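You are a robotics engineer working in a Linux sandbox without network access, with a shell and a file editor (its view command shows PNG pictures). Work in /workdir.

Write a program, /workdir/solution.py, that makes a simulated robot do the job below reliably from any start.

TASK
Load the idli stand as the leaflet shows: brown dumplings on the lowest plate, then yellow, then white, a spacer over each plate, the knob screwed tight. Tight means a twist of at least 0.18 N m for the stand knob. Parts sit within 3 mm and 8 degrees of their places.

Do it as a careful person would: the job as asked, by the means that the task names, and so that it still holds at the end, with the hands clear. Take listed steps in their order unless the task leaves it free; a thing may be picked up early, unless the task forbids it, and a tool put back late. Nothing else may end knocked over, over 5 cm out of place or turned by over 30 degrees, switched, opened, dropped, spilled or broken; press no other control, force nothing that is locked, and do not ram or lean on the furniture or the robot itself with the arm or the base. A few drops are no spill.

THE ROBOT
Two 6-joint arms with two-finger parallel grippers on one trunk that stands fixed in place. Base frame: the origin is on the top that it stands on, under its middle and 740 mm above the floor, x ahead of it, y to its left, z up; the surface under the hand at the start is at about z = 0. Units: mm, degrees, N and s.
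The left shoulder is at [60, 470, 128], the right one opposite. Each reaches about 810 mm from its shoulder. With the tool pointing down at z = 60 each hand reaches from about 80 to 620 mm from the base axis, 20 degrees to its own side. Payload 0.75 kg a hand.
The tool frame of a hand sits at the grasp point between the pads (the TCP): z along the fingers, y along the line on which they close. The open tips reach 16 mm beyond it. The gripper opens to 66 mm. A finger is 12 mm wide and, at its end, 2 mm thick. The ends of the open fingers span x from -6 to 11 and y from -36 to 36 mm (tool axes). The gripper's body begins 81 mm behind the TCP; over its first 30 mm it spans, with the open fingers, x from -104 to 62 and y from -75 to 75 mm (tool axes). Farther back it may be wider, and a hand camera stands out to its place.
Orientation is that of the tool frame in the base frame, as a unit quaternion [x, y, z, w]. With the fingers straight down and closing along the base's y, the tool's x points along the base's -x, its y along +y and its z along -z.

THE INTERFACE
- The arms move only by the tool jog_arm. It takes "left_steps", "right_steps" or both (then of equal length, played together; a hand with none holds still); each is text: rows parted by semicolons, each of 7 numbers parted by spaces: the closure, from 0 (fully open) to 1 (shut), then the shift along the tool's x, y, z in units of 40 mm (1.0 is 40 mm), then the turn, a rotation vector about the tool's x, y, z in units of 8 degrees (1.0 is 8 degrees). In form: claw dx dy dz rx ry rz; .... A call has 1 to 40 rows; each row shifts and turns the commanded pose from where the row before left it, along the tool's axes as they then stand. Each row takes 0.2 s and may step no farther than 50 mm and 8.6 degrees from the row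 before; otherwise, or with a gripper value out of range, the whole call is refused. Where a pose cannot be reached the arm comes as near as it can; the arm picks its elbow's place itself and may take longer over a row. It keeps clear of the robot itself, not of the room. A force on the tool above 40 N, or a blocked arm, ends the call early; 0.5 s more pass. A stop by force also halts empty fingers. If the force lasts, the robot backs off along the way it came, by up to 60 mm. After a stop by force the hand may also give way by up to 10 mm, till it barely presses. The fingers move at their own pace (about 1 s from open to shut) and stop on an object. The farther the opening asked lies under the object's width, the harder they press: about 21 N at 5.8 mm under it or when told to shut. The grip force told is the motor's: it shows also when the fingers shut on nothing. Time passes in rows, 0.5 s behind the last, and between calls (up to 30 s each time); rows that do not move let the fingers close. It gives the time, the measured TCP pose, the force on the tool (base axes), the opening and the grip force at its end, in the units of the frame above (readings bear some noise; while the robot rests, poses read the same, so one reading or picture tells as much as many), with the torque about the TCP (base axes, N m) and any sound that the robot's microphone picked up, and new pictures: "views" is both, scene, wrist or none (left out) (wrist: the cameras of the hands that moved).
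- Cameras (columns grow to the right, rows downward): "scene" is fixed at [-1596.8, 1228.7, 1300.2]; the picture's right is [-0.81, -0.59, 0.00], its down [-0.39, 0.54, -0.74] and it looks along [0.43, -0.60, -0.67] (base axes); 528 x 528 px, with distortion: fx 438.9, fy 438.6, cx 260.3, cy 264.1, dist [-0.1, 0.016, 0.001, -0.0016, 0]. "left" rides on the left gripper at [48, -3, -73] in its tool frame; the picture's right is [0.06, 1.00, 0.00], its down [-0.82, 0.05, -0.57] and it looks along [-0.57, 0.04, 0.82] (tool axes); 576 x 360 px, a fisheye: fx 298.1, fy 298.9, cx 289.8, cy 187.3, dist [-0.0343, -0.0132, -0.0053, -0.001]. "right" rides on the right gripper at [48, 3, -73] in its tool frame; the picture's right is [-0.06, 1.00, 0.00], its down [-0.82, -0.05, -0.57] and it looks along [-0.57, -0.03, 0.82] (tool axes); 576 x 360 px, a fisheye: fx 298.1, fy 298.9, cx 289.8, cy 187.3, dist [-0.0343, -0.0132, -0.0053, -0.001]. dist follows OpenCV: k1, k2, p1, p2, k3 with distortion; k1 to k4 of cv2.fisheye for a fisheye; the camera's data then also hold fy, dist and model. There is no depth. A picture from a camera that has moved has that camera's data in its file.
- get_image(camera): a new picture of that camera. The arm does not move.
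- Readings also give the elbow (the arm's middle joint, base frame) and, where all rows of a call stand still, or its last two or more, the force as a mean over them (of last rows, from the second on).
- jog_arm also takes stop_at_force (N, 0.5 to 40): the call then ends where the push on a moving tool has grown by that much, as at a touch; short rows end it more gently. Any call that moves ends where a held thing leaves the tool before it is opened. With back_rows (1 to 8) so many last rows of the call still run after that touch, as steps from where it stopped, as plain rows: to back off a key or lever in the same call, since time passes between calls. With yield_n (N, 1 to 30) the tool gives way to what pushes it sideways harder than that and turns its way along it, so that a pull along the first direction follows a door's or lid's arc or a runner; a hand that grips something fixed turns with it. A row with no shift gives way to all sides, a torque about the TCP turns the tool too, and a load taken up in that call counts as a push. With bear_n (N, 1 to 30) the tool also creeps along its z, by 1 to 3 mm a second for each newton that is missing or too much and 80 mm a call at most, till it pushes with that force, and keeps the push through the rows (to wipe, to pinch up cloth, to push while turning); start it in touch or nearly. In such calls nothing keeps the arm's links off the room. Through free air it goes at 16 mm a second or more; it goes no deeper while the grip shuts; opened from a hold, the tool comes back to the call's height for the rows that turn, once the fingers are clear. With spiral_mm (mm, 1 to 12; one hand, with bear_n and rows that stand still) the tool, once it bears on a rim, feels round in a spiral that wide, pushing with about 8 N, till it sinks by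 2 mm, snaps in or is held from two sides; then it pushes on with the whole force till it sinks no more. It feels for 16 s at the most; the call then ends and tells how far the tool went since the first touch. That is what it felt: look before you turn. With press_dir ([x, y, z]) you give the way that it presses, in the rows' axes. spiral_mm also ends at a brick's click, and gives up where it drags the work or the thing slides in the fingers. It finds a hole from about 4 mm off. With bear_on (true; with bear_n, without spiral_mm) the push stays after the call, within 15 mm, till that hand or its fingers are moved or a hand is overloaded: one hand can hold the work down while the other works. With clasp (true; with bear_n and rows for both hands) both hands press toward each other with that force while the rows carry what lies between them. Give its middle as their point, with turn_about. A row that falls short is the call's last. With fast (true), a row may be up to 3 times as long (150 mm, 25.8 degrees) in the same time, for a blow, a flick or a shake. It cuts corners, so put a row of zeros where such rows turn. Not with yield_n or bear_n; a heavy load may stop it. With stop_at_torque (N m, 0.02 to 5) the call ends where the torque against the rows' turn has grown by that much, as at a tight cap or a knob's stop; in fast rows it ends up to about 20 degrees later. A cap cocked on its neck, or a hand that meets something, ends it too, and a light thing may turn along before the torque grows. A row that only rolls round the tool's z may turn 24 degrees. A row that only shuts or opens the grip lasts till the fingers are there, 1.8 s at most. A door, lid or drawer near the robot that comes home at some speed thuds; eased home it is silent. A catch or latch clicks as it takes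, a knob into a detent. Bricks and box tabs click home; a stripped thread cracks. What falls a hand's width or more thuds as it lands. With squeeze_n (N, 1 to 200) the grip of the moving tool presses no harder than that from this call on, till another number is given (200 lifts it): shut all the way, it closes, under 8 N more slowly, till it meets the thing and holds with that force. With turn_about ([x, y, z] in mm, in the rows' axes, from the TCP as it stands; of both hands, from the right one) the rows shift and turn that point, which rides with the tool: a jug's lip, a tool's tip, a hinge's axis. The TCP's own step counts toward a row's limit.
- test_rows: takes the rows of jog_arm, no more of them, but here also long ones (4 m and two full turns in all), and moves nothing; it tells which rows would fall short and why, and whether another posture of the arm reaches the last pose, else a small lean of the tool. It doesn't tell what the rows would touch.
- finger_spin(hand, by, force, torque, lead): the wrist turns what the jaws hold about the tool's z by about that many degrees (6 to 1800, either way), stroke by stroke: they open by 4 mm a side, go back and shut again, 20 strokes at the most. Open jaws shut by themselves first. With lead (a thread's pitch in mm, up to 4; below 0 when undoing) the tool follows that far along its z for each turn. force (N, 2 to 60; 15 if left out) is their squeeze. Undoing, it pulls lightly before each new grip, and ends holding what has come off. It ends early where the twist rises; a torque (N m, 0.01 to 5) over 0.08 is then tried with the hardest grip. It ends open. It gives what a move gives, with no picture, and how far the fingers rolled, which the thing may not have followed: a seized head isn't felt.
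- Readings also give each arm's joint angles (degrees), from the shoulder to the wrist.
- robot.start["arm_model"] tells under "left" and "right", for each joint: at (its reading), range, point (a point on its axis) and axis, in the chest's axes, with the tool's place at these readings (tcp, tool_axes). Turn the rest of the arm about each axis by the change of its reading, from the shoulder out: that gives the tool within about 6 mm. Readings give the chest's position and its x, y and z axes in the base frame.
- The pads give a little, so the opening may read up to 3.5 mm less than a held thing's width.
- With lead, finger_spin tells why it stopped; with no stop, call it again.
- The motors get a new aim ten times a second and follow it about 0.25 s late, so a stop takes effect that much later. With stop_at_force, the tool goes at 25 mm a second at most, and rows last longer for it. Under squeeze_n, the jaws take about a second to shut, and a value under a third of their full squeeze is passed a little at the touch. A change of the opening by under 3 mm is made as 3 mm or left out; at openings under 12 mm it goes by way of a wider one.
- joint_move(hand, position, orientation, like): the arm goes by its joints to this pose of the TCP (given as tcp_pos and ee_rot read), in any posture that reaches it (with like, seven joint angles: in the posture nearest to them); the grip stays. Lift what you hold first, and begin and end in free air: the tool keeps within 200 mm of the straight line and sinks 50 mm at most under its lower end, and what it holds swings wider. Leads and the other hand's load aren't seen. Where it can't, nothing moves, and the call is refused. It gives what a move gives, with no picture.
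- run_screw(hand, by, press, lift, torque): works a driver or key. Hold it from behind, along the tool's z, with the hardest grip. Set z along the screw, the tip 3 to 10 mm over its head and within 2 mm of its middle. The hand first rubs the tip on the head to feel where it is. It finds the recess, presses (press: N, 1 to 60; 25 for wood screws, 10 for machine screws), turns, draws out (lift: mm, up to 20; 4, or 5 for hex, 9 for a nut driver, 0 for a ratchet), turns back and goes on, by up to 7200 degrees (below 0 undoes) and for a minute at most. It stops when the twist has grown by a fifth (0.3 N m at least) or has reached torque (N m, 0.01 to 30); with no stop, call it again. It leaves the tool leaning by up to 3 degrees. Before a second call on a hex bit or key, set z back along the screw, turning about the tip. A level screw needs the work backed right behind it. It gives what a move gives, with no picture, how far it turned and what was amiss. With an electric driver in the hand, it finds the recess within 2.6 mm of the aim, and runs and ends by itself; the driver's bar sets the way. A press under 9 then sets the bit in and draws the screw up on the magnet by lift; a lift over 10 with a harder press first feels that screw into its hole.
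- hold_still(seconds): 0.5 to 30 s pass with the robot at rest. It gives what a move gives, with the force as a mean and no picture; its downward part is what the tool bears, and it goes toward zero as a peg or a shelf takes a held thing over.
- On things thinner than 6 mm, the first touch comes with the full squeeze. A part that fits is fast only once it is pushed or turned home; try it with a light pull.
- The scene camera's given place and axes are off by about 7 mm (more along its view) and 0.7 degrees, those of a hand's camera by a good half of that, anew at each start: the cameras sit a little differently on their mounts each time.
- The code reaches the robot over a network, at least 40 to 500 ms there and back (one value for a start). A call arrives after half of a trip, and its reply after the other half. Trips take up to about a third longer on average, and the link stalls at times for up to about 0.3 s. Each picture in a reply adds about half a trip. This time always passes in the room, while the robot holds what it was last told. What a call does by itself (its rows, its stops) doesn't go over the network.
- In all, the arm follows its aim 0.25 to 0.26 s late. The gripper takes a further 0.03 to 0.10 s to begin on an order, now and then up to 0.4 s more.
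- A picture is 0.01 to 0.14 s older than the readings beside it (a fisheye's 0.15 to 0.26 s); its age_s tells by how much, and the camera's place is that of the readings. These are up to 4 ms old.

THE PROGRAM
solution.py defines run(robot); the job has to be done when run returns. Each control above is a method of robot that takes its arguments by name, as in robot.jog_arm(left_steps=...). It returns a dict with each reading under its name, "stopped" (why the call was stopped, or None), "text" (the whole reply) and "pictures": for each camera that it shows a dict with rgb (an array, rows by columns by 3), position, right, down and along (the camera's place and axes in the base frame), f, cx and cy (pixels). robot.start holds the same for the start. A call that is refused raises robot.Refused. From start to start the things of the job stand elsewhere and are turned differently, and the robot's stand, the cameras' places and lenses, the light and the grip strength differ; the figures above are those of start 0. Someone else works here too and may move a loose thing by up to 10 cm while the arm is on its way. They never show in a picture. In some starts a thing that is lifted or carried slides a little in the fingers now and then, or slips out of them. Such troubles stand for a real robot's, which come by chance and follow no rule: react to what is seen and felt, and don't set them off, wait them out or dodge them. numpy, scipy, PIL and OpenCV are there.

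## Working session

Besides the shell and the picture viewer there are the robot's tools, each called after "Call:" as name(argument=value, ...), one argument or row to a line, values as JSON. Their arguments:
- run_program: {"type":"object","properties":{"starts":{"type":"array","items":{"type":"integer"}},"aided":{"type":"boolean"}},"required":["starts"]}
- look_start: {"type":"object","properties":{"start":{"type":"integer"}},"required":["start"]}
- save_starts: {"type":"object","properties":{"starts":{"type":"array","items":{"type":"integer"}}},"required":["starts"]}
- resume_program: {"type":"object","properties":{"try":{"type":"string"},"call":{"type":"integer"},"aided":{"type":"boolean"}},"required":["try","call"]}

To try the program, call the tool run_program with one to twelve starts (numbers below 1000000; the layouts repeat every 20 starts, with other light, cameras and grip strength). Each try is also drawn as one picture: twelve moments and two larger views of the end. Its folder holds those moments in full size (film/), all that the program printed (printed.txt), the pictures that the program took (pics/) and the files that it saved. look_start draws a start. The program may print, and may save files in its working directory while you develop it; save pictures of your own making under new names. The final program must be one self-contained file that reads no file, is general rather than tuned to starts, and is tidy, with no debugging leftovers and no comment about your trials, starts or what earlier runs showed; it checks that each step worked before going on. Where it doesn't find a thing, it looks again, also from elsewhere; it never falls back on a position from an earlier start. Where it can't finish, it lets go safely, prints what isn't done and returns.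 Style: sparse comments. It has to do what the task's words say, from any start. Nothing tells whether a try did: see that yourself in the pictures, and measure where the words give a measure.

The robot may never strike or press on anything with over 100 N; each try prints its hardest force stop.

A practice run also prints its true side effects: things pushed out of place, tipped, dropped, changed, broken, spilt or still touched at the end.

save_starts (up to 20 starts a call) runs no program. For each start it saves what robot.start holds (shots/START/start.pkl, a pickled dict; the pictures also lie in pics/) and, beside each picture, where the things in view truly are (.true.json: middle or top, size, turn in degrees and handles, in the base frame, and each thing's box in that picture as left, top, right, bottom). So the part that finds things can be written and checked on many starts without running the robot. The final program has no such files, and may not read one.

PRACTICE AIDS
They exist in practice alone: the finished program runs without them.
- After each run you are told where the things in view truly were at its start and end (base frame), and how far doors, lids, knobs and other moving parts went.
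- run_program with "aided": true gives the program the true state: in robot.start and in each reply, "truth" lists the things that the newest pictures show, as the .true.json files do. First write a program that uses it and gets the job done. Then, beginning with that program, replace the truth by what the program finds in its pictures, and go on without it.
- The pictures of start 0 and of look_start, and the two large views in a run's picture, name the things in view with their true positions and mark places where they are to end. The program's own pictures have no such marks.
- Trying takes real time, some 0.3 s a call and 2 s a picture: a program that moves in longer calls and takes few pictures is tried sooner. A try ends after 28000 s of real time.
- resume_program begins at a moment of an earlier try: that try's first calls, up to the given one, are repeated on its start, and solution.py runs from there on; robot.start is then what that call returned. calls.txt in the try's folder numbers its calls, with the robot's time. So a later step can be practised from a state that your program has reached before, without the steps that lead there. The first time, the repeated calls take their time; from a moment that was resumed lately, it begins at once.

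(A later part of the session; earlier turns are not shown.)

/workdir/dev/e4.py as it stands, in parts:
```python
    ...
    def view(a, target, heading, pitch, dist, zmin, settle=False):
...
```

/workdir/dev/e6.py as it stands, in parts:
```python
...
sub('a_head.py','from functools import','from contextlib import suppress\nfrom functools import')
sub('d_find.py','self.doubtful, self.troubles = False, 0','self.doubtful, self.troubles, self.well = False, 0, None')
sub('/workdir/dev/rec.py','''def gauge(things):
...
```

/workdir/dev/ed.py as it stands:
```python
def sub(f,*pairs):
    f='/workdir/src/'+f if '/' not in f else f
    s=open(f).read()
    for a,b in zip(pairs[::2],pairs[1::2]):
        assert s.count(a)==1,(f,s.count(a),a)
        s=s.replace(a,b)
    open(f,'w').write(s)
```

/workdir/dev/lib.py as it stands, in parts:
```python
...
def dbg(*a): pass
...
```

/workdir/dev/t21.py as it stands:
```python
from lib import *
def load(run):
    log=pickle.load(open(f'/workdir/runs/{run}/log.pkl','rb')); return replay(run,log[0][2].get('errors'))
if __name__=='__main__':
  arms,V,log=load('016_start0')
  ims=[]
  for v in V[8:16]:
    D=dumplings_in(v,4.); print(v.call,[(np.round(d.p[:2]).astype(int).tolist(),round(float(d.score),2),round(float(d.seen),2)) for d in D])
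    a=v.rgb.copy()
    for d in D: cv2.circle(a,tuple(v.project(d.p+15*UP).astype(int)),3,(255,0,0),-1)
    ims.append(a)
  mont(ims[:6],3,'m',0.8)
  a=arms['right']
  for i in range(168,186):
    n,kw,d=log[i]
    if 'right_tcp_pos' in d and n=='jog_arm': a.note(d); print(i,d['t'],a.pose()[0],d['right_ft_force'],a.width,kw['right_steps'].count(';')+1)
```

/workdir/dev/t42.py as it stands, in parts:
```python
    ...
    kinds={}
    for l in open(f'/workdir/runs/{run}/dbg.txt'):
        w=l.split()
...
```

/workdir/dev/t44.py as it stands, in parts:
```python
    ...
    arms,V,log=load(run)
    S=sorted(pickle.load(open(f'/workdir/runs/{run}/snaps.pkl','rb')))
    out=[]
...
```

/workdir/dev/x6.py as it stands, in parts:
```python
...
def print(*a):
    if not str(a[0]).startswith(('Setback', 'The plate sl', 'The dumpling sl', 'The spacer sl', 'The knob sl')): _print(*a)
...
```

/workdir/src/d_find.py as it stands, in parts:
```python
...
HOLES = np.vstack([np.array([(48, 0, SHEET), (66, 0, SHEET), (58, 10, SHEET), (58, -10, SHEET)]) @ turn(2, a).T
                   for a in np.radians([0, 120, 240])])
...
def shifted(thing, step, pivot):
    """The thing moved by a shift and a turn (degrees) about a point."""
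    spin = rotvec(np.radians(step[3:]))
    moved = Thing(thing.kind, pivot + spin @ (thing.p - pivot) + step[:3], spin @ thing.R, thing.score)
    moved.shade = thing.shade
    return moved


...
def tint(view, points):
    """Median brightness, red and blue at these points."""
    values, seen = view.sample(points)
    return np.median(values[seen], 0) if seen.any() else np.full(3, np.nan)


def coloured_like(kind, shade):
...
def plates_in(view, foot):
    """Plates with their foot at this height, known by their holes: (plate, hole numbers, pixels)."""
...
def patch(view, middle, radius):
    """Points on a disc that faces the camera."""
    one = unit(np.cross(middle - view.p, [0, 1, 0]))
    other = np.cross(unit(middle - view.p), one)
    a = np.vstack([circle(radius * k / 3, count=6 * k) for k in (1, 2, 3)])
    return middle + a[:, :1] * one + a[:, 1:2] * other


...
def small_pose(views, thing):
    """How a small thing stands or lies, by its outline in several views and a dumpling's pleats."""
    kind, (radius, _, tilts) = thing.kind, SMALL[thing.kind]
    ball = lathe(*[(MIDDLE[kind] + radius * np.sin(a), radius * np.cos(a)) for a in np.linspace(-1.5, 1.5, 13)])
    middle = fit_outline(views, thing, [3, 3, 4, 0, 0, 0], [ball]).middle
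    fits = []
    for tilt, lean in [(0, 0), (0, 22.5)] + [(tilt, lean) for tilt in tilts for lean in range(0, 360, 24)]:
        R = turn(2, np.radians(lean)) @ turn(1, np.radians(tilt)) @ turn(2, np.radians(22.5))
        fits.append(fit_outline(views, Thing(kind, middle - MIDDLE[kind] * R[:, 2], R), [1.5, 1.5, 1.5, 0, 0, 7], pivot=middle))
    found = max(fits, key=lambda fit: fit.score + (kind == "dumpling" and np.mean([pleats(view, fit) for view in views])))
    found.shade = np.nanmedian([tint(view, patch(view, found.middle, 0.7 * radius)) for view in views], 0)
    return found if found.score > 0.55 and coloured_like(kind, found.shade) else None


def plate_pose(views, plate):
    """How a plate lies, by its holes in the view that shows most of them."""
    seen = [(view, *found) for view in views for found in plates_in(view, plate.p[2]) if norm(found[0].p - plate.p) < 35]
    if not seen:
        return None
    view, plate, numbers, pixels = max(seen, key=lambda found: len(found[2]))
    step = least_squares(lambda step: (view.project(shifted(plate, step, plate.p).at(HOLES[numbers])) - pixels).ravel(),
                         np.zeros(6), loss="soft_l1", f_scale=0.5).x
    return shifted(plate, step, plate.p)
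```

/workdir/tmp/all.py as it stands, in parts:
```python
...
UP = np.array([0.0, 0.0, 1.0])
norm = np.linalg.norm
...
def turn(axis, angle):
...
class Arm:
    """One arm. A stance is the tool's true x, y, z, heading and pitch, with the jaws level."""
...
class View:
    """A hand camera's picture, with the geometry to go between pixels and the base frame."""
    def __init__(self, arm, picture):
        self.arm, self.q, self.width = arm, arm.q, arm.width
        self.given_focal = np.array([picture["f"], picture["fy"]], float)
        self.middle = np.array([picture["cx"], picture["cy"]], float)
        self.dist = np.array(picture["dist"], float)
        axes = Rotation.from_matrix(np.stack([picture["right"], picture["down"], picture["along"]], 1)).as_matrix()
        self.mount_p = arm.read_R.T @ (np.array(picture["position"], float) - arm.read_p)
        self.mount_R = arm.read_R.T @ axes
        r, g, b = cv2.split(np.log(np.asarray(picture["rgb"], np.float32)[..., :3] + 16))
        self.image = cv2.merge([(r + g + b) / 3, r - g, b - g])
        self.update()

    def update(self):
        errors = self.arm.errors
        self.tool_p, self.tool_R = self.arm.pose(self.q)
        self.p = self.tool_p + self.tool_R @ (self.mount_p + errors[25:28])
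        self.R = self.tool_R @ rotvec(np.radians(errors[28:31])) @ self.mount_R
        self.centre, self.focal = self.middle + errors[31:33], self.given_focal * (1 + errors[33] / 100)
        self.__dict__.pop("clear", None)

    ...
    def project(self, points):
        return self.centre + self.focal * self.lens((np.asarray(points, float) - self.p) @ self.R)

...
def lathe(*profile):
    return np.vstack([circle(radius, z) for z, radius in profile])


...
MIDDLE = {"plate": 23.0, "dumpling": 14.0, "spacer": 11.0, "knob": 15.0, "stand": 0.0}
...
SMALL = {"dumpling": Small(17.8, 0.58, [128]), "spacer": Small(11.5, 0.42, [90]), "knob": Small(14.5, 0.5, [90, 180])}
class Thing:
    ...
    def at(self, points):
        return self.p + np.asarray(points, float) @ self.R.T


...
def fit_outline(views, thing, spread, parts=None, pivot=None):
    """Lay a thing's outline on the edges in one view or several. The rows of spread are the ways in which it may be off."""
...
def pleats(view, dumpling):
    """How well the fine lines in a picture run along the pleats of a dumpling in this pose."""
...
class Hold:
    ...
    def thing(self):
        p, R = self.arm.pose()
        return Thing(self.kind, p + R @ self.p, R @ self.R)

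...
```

View /workdir/tmp/m.png

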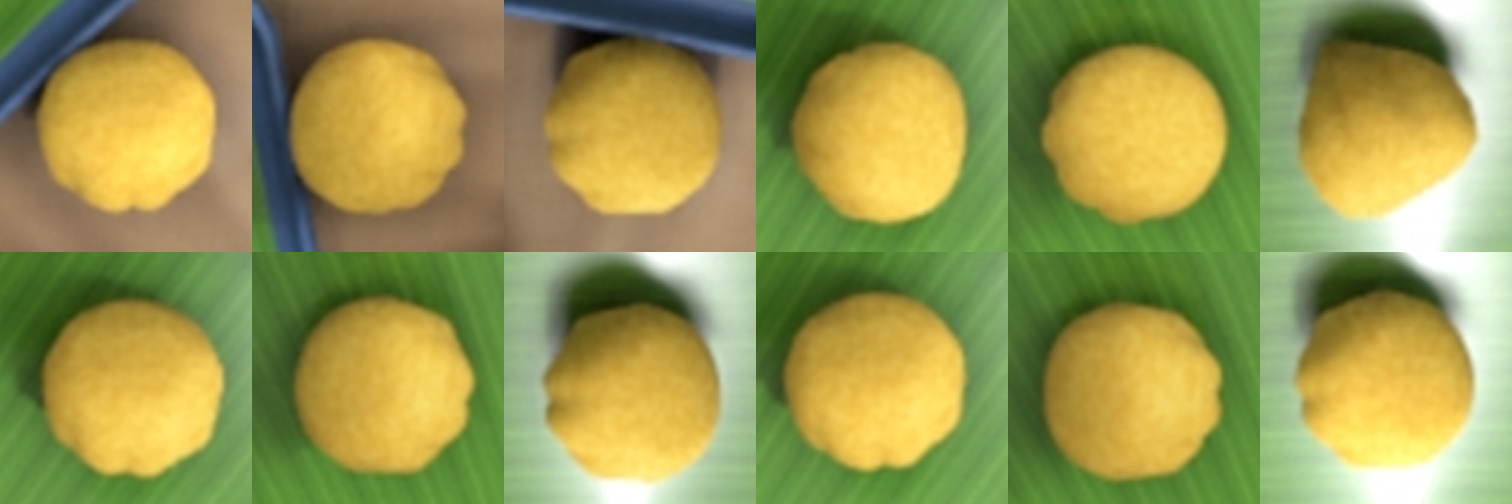

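```bash
cd /workdir/dev; cat > t53.py <<'P'
from t21 import *
import re
def pack(v):
    d={k:x for k,x in vars(v).items() if k in ('q','width','given_focal','middle','dist','mount_p','mount_R','tool_p','tool_R','p','R','centre','focal','rgb','call')}
    d['arm']=dict(side=v.arm.side,errors=v.arm.errors); return d
def unpack(vd):
    v=View.__new__(View); vars(v).update(vd); a=Arm.__new__(Arm); vars(a).update(vd['arm']); v.arm=a
    r,g,b=cv2.split(np.log(np.asarray(v.rgb,np.float32)[...,:3]+16)); v.image=cv2.merge([(r+g+b)/3,r-g,b-g]); return v
F='/workdir/tmp/exams.pkl'
def exams():
    for run,call,kind,p,vs,T in pickle.load(open(F,'rb')): yield run,call,Thing(kind,p),[unpack(v) for v in vs],T
if __name__=='__main__':
    D=pickle.load(open(F,'rb')) if os.path.exists(F) else []
    for run in sys.argv[1:]:
        if any(d[0]==run for d in D): continue
        L=[l for l in open(f'/workdir/runs/{run}/dbg.txt') if ' examine ' in l]
        if not L: continue
        arms,V,log=load(run); G=pickle.loads(next(iter(pickle.load(open(f'/workdir/runs/{run}/snaps.pkl','rb')).values())))['G']
        for l in L:
            w=l.replace('[',' ').replace(']',' ').split(); call,kind,p,n=int(w[0]),w[3],np.array(w[4:7],float),int(w[7])
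            vs=[v for v in V if v.call<=call][-n:] if n else []
            T=[]
            for t in {t['name']+str(t['centre']):t for v in vs for t in v.truth or []}.values():
                c=G[0]*complex(*t['centre'][:2])+G[1]; c=np.array([c.real,c.imag,t['centre'][2]])
                if kind in t['name'] and norm((c-p)[:2])<25 and abs(c[2]-p[2]-15)<28: T.append(dict(t,centre=c))
            if n>1: D.append((run,call,kind,p,[pack(v) for v in vs],T))
    pickle.dump(D,open(F,'wb')); print(len(D))
P
python3 t53.py $(ls ../runs | grep -E '^03[1-4]'); cat > t54.py <<'P'
from t53 import *
import lib
for run,call,th,views,T in exams():
    if th.kind!='dumpling': continue
    kind=th.kind; radius,_,tilts=SMALL[kind]
    ball = lathe(*[(MIDDLE[kind] + radius * np.sin(a), radius * np.cos(a)) for a in np.linspace(-1.5, 1.5, 13)])
    b=fit_outline(views, th, [3, 3, 4, 0, 0, 0], [ball]); middle=b.middle
    f=fit_outline(views,Thing(kind,middle-14*UP),[1.5,1.5,1.5,0,0,0])
    print(run[-12:],call,'T' if T else '-',(T[0]['name'][:5],T[0]['tilt'],np.round(T[0]['centre']-f.at([0,0,18.7]))) if T else '','ball %.2f up %.2f'%(b.score,f.score),'each',np.array([fit_outline(v,f,[.5,.5,0,0,0,0]).score for v in views]),'pleats',np.array([pleats(v,f) for v in views]),'z %.0f'%f.p[2])
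P
python3 t54.py | cut -c1-190
```

```text
94
031_start101 311 -  ball 0.23 up 0.22 each [0.28 0.2  0.23] pleats [ 0.1   0.03 -0.28] z 7
031_start101 323 T ('yello', 0, array([-0.,  0., -1.])) ball 0.75 up 0.87 each [0.9  0.89 0.89] pleats [0.36 0.33 0.5 ] z 5
031_start101 748 T ('white', 0, array([-0.,  0., -1.])) ball 0.55 up 0.57 each [0.56 0.66 0.5 ] pleats [0.2  0.4  0.37] z 123
031_start101 798 T ('white', 0, array([-0., -1., -1.])) ball 0.53 up 0.55 each [0.56 0.52 0.57] pleats [0.23 0.47 0.41] z 123
031_start101 813 T ('white', 0, array([ 0., -0., -1.])) ball 0.55 up 0.57 each [0.51 0.67 0.54] pleats [0.19 0.47 0.4 ] z 123
031_start101 847 T ('white', 0, array([-0., -0., -0.])) ball 0.57 up 0.57 each [0.55 0.67 0.55] pleats [0.21 0.43 0.39] z 123
031_start101 880 T ('white', 0, array([ 0.,  0., -1.])) ball 0.70 up 0.74 each [0.85 0.72 0.66] pleats [0.43 0.45 0.43] z 124
031_start101 928 T ('white', 0, array([-0., -0., -1.])) ball 0.51 up 0.53 each [0.57 0.52 0.53] pleats [0.24 0.45 0.39] z 123
031_start101 943 T ('white', 0, array([-0., -0., -1.])) ball 0.54 up 0.57 each [0.63 0.51 0.58] pleats [0.31 0.4  0.39] z 123
031_start102 781 T ('white', 0, array([-0., -0., -2.])) ball 0.47 up 0.50 each [0.44 0.51 0.54] pleats [0.17 0.33 0.39] z 124
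031_start102 818 T ('white', 0, array([ 3., 11., -2.])) ball 0.42 up 0.43 each [0.39 0.49 0.47] pleats [-0.17  0.02 -0.04] z 125
031_start102 883 T ('white', 0, array([  2.,  13., -11.])) ball 0.42 up 0.44 each [0.44 0.29 0.59] pleats [-0.32  0.01  0.13] z 133
031_start102 943 T ('white', 0, array([ -6.,  15., -13.])) ball 0.38 up 0.39 each [0.46 0.27 0.47] pleats [-0.08  0.05 -0.03] z 136
031_start102 1024 T ('white', 0, array([ -7.,   4., -13.])) ball 0.34 up 0.34 each [0.42 0.22 0.39] pleats [0.15 0.3  0.24] z 135
031_start102 1075 T ('white', 0, array([ -8.,   5., -13.])) ball 0.34 up 0.35 each [0.46 0.24 0.38] pleats [0.22 0.27 0.23] z 136
031_start102 1134 T ('white', 0, array([-1.,  0., -1.])) ball 0.48 up 0.50 each [0.43 0.57 0.54] pleats [0.17 0.44 0.31] z 124
031_start102 1202 T ('white', 0, array([-1.,  0., -2.])) ball 0.50 up 0.52 each [0.45 0.54 0.56] pleats [0.18 0.29 0.39] z 124
031_start102 1341 T ('white', 0, array([ -6.,  16., -14.])) ball 0.37 up 0.37 each [0.49 0.25 0.43] pleats [-0.11  0.09 -0.02] z 136
031_start102 1456 T ('white', 0, array([-1.,  1., -2.])) ball 0.42 up 0.46 each [0.4  0.53 0.5 ] pleats [0.3  0.35 0.37] z 124
031_start102 1532 T ('white', 0, array([ -8.,   5., -13.])) ball 0.34 up 0.35 each [0.44 0.23 0.37] pleats [0.16 0.23 0.23] z 135
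031_start102 1591 T ('white', 0, array([ 1., 10., -7.])) ball 0.48 up 0.47 each [0.5  0.42 0.58] pleats [-0.06  0.03  0.05] z 129
031_start102 1654 T ('white', 0, array([-1.,  0., -1.])) ball 0.46 up 0.49 each [0.47 0.46 0.56] pleats [0.23 0.32 0.38] z 124
031_start104 802 T ('white', 0, array([-1., -0., -0.])) ball 0.46 up 0.47 each [0.4  0.51 0.53] pleats [0.23 0.32 0.44] z 123
031_start104 872 T ('white', 0, array([-1., -0., -1.])) ball 0.46 up 0.49 each [0.46 0.53 0.53] pleats [0.3  0.29 0.43] z 123
031_start104 1109 T ('white', 0, array([-1., -1.,  0.])) ball 0.48 up 0.48 each [0.42 0.56 0.51] pleats [0.14 0.4  0.39] z 122
031_start104 1173 T ('white', 0, array([-1., -1., -0.])) ball 0.48 up 0.48 each [0.43 0.54 0.53] pleats [0.23 0.3  0.39] z 123
031_start104 1290 T ('white', 0, array([-0., -0., -1.])) ball 0.49 up 0.51 each [0.61 0.4  0.58] pleats [0.42 0.22 0.48] z 123
031_start104 1616 T ('white', 0, array([-0., -0., -0.])) ball 0.48 up 0.52 each [0.63 0.39 0.57] pleats [0.41 0.23 0.44] z 122
031_start112 910 T ('white', 0, array([-0.,  0., -1.])) ball 0.55 up 0.55 each [0.72 0.37 0.59] pleats [0.41 0.12 0.38] z 123
031_start112 953 T ('white', 0, array([ 0.,  1., -1.])) ball 0.61 up 0.64 each [0.7  0.77 0.45] pleats [0.42 0.4  0.5 ] z 123
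031_start112 1001 T ('white', 0, array([ 1.,  1., -2.])) ball 0.71 up 0.77 each [0.87 0.76 0.69] pleats [0.39 0.41 0.38] z 124
031_start112 1045 T ('white', 0, array([ 0.,  0., -1.])) ball 0.51 up 0.53 each [0.74 0.36 0.5 ] pleats [0.36 0.19 0.38] z 123
031_start112 1079 T ('white', 0, array([ 8., 12., -3.])) ball 0.42 up 0.44 each [0.42 0.48 0.44] pleats [-0.31  0.05  0.02] z 125
031_start112 1146 T ('white', 0, array([ 5., 14., -8.])) ball 0.36 up 0.37 each [0.41 0.28 0.5 ] pleats [-0.32  0.29  0.15] z 130
031_start112 1197 T ('white', 0, array([ 0.,  0., -1.])) ball 0.55 up 0.58 each [0.8  0.46 0.5 ] pleats [0.39 0.19 0.37] z 123
032_start106 474 T ('white', 3, array([ 0., -0.,  0.])) ball 0.56 up 0.60 each [0.65 0.7  0.54] pleats [0.22 0.31 0.41] z 121
032_start111 172 -  ball 0.13 up 0.12 each [0.17 0.13 0.08] pleats [ 0.04  0.34 -0.05] z 2
032_start111 184 T ('brown', 0, array([-0.,  1., -0.])) ball 0.86 up 0.96 each [0.96 1.   0.95] pleats [0.28 0.3  0.31] z 5
033_start114 481 T ('white', 0, array([ 0.,  1., -1.])) ball 0.76 up 0.89 each [0.94 0.99 0.81] pleats [0.29 0.22 0.53] z 5
033_start116 148 -  ball 0.24 up 0.25 each [0.23 0.23 0.31] pleats [-0.03  0.43 -0.21] z 5
033_start116 162 T ('brown', 0, array([-0.,  0.,  1.])) ball 0.85 up 0.94 each [0.96 0.97 0.93] pleats [0.3  0.24 0.3 ] z 4
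034_start115 217 -  ball 0.35 up 0.34 each [0.42 0.25 0.43] pleats [-0.41  0.02  0.07] z 33
034_start115 247 T ('brown', 0, array([-0.,  1., -1.])) ball 0.57 up 0.61 each [0.62 0.41 0.79] pleats [0.33 0.42 0.23] z 1
034_start115 291 -  ball 0.33 up 0.33 each [0.38 0.22 0.41] pleats [-0.27 -0.07  0.08] z 28
034_start115 385 T ('brown', 0, array([  4.,   6., -12.])) ball 0.47 up 0.47 each [0.53 0.39 0.52] pleats [0.19 0.36 0.33] z 12
034_start115 448 T ('brown', 0, array([  2.,   6., -12.])) ball 0.46 up 0.48 each [0.55 0.39 0.54] pleats [0.05 0.28 0.31] z 12
034_start115 495 T ('brown', 0, array([-0.,  1., -1.])) ball 0.56 up 0.58 each [0.64 0.39 0.73] pleats [0.24 0.46 0.32] z 2
034_start115 615 T ('brown', 0, array([ 0.,  1., -0.])) ball 0.89 up 0.98 each [1.01 1.   0.93] pleats [0.28 0.25 0.38] z 4
034_start117 538 T ('yello', 0, array([-0.,  0., -0.])) ball 0.77 up 0.88 each [0.91 0.9  0.89] pleats [0.43 0.35 0.46] z 5
034_start118 314 T ('yello', 128, array([  2.,   4., -11.])) ball 0.83 up 0.89 each [0.91 0.92 0.84] pleats [-0.09  0.05 -0.07] z 6
034_start118 394 -  ball 0.51 up 0.77 each [0.95 0.97 0.66] pleats [-0.11 -0.03  0.03] z 11
034_start118 421 -  ball 0.50 up 0.87 each [0.97 0.97 0.87] pleats [-0.09  0.1   0.01] z 11
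034_start118 448 -  ball 0.35 up 0.33 each [0.58 0.2  0.24] pleats [-0.16  0.12 -0.04] z 31
034_start118 477 T ('yello', 128, array([  5.,   1., -10.])) ball 0.76 up 0.85 each [0.93 0.84 0.84] pleats [-0.05  0.03 -0.02] z 10
034_start118 505 -  ball 0.57 up 0.89 each [0.96 0.95 0.92] pleats [-0.07  0.11 -0.03] z 10
034_start118 535 T ('yello', 128, array([  3.,  -3., -12.])) ball 0.54 up 0.76 each [0.95 0.97 0.6 ] pleats [-0.08 -0.02 -0.01] z 11
034_start118 563 -  ball 0.46 up 0.54 each [0.95 0.36 0.34] pleats [-0.09  0.22  0.03] z 19
034_start118 592 -  ball 0.35 up 0.33 each [0.56 0.16 0.32] pleats [-0.21  0.15  0.04] z 32
034_start118 619 -  ball 0.50 up 0.89 each [0.98 0.99 0.9 ] pleats [-0.08  0.05 -0.04] z 11
034_start119 167 T ('brown', 0, array([ 1.,  0., -1.])) ball 0.87 up 0.96 each [0.98 0.98 0.93] pleats [0.45 0.57 0.39] z 5
034_start119 211 -  ball 0.17 up 0.17 each [0.16 0.14 0.21] pleats [ 0.02  0.17 -0.06] z 7
034_start119 225 T ('brown', 0, array([0., 0., 0.])) ball 0.88 up 0.97 each [0.97 0.99 0.96] pleats [0.44 0.39 0.4 ] z 4
034_start119 275 T ('brown', 0, array([ 0.,  1., -0.])) ball 0.48 up 0.55 each [0.54 0.51 0.63] pleats [0.47 0.47 0.46] z 0
034_start119 339 T ('brown', 0, array([ 0.,  1., -0.])) ball 0.47 up 0.54 each [0.53 0.53 0.61] pleats [0.49 0.48 0.54] z 1
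034_start119 355 -  ball 0.24 up 0.25 each [0.24 0.22 0.34] pleats [ 0.01 -0.13  0.1 ] z 28
034_start119 377 -  ball 0.28 up 0.29 each [0.33 0.37 0.15] pleats [ 0.08 -0.35  0.14] z 25
034_start119 397 -  ball 0.25 up 0.24 each [0.24 0.13 0.39] pleats [ 0.02  0.07 -0.36] z 26
034_start119 415 T ('brown', 0, array([0., 1., 0.])) ball 0.48 up 0.55 each [0.52 0.5  0.64] pleats [0.47 0.45 0.46] z 0
034_start119 428 -  ball 0.54 up 0.51 each [0.55 0.5 ] pleats [-0.11 -0.02] z 7
034_start119 450 -  ball 0.28 up 0.28 each [0.32 0.11 0.42] pleats [ 0.01  0.03 -0.38] z 27
034_start119 465 -  ball 0.43 up 0.40 each [0.43 0.38] pleats [-0.15 -0.11] z 6
034_start119 484 -  ball 0.27 up 0.28 each [0.34 0.35 0.15] pleats [ 0.08 -0.34  0.16] z 25
034_start119 550 T ('brown', 0, array([ 0.,  1., -0.])) ball 0.46 up 0.52 each [0.54 0.47 0.57] pleats [0.45 0.46 0.42] z 1
034_start119 590 T ('brown', 0, array([0., 1., 0.])) ball 0.44 up 0.52 each [0.49 0.54 0.58] pleats [0.5  0.53 0.5 ] z 0
034_start119 658 T ('brown', 0, array([0., 1., 0.])) ball 0.48 up 0.56 each [0.54 0.53 0.62] pleats [0.43 0.48 0.43] z 0
```

```bash
cd /workdir/dev; python3 - <<'P'
from ed import sub
sub('d_find.py',
'''    fits = []
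    for tilt, lean in [(0, 0), (0, 22.5)] + [(tilt, lean) for tilt in tilts for lean in range(0, 360, 24)]:
        R = turn(2, np.radians(lean)) @ turn(1, np.radians(tilt)) @ turn(2, np.radians(22.5))
        fits.append(fit_outline(views, Thing(kind, middle - MIDDLE[kind] * R[:, 2], R), [1.5, 1.5, 1.5, 0, 0, 7], pivot=middle))
    found = max(fits, key=lambda fit: fit.score + (kind == "dumpling" and np.mean([pleats(view, fit) for view in views])))
    found.shade = np.nanmedian([tint(view, patch(view, found.middle, 0.7 * radius)) for view in views], 0)
    return found if found.score > 0.55 and coloured_like(kind, found.shade) else None
''','''    fits = [fit_outline(views, Thing(kind, thing.middle - (MIDDLE[kind] + sink) * UP), [3, 3, 2, 0, 0, 0]) for sink in (3, 8)]
    for tilt, lean in [(0, 0), (0, 22.5)] + [(tilt, lean) for tilt in tilts for lean in range(0, 360, 24)]:
        R = turn(2, np.radians(lean)) @ turn(1, np.radians(tilt)) @ turn(2, np.radians(22.5))
        fits.append(fit_outline(views, Thing(kind, middle - MIDDLE[kind] * R[:, 2], R), [1.5, 1.5, 1.5, 0, 0, 7], pivot=middle))
    for fit in fits if kind == "dumpling" else ():
        fit.score += 0.7 * np.mean([pleats(view, fit) for view in views])
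    found = max(fits, key=lambda fit: fit.score)
    found.shade = np.nanmedian([tint(view, patch(view, found.middle, 0.7 * radius)) for view in views], 0)
    dbg('small', found.score)
    return found if found.score > (0.62 if kind == "dumpling" else 0.55) and coloured_like(kind, found.shade) else None
''',
'''    """How a plate lies, by its holes in the view that shows most of them."""
''','''    """How a plate lies, by its holes in several views."""
''',
'''    view, plate, numbers, pixels = max(seen, key=lambda found: len(found[2]))
    step = least_squares(lambda step: (view.project(shifted(plate, step, plate.p).at(HOLES[numbers])) - pixels).ravel(),
                         np.zeros(6), loss="soft_l1", f_scale=0.5).x
    return shifted(plate, step, plate.p)
''','''    plate = max(seen, key=lambda found: len(found[2]))[1]
    seen = [(view, HOLES[(numbers + 4 * round((found.yaw - plate.yaw) / 120)) % 12], pixels) for view, found, numbers, pixels in seen]

    def misses(step):
        return np.vstack([view.project(shifted(plate, step, plate.p).at(holes)) - pixels for view, holes, pixels in seen]).ravel()

    return shifted(plate, least_squares(misses, np.zeros(6), loss="soft_l1", f_scale=0.7).x, plate.p)
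''')
P
cat > t55.py <<'P'
from t53 import *
import lib
L=[]
lib.dbg=lambda *a: L.append(a)
kinds=sys.argv[1].split(',')
for run,call,th,views,T in exams():
    if th.kind not in kinds or (len(sys.argv)>2 and not any(a in run for a in sys.argv[2:])): continue
    f=(plate_pose if th.kind=='plate' else small_pose)(views,th)
    mid={'plate':14,'dumpling':18.7,'spacer':11,'knob':11.5}[th.kind]
    if f and T:
        t=min(T,key=lambda t:norm(t['centre']-f.at([0,0,mid]))); e=t['centre']-f.at([0,0,mid])
        good=norm(e)<3 and abs(t['tilt']-f.tilt)<5
    else: good=False
    s=L[-1][1] if th.kind!='plate' else 0
    if th.kind=='plate' or not good or s<.75: print(run[-12:],call,th.kind[:2],'T' if T else '-','%.2f'%s,(np.round(e,1),t['tilt']) if f and T else '',(round(f.tilt),round(f.lean)) if f else None,[len(x[1]) for v in views for x in plates_in(v,th.p[2])] if th.kind=='plate' else '')
P
python3 t55.py plate; time python3 t55.py dumpling,spacer,knob start102 start115 start118 start119 start117
```

```text
031_start112 304 pl T 0.00 (array([-0.1, -0.4,  0.2]), 0) (0, -254) [11, 12, 12]
033_start106 444 pl T 0.00 (array([-0.1, -0.2,  0.6]), 0) (0, -267) [12, 12, 12]
033_start110 264 pl - 0.00  None [8, 12, 6]
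033_start110 276 pl T 0.00 (array([0.1, 0.5, 0. ]), 0) (0, -267) [12, 11, 12]
034_start115 106 pl T 0.00 (array([0.2, 0.3, 0.2]), 0) (0, -134) [12, 10, 12, 12, 9, 8]
034_start117 107 pl T 0.00 (array([-0.4,  0. ,  0.4]), 13) (13, -210) [9, 7]
034_start117 136 pl T 0.00 (array([-0.3,  0.1,  0.7]), 13) (13, -210) [8, 9, 8, 7, 8]
034_start117 166 pl - 0.00  None [12, 10, 8]
034_start117 178 pl T 0.00 (array([-0.6,  0.2,  0.2]), 0) (0, -141) [11, 12, 10, 9]
034_start117 626 pl T 0.00 (array([-0.7, -0.4,  0.2]), 8) (8, 15) [8, 8, 8]
034_start118 89 pl T 0.00 (array([0.3, 0.2, 0.1]), 9) (8, 33) [12, 8, 8]
031_start102 781 du T 0.70 (array([-0.5, -0. , -1.7]), 0) (0, 0) 
031_start102 818 du T 0.51  None 
031_start102 883 du T 0.51  None 
031_start102 943 du T 0.52  None 
031_start102 1024 du T 0.70 (array([-1.3,  0.4, -1.5]), 0) (0, -22) 
031_start102 1075 du T 0.52  None 
031_start102 1134 du T 0.72 (array([-1. ,  0.3, -1.8]), 0) (0, -22) 
031_start102 1202 du T 0.72 (array([-1. ,  0.3, -2. ]), 0) (0, 21) 
031_start102 1341 du T 0.47  None 
031_start102 1456 du T 0.70 (array([-1.3,  0.2, -1.4]), 0) (0, -22) 
031_start102 1532 du T 0.49  None 
031_start102 1591 du T 0.61  None 
031_start102 1654 du T 0.70 (array([-1.1,  0.4, -1.7]), 0) (0, -22) 
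034_start115 217 du - 0.43  None 
034_start115 291 du - 0.40  None 
034_start115 385 du T 0.85 (array([ 3. ,  9.4, -3.3]), 0) (128, -145) 
034_start115 448 du T 0.79 (array([ 6.5,  9.5, -3.4]), 0) (128, -144) 
034_start115 1049 kn T 0.74 (array([-0.4, -0.3,  0.1]), 0) (0, 24) 
034_start118 314 du T 0.91 (array([ 6.2,  3.4, -2.4]), 128) (128, -194) 
034_start118 394 du - 0.73  (128, -71) 
034_start118 421 du - 0.77  (0, 34) 
034_start118 448 du - 0.51  None 
034_start118 505 du - 0.89  (0, -1) 
034_start118 563 du - 0.87  (0, -1) 
034_start118 592 du - 0.51  None 
034_start118 619 du - 0.83  (0, 8) 
034_start119 211 du - 0.56  None 
034_start119 355 du - 0.42  None 
034_start119 377 du - 0.58  None 
034_start119 397 du - 0.37  None 
034_start119 428 du - 0.69  (128, -194) 
034_start119 450 du - 0.45  None 
034_start119 465 du - 0.65  (128, -142) 
034_start119 484 du - 0.58  None 
real	0m35.524s
user	1m7.609s
sys	0m2.448s
```

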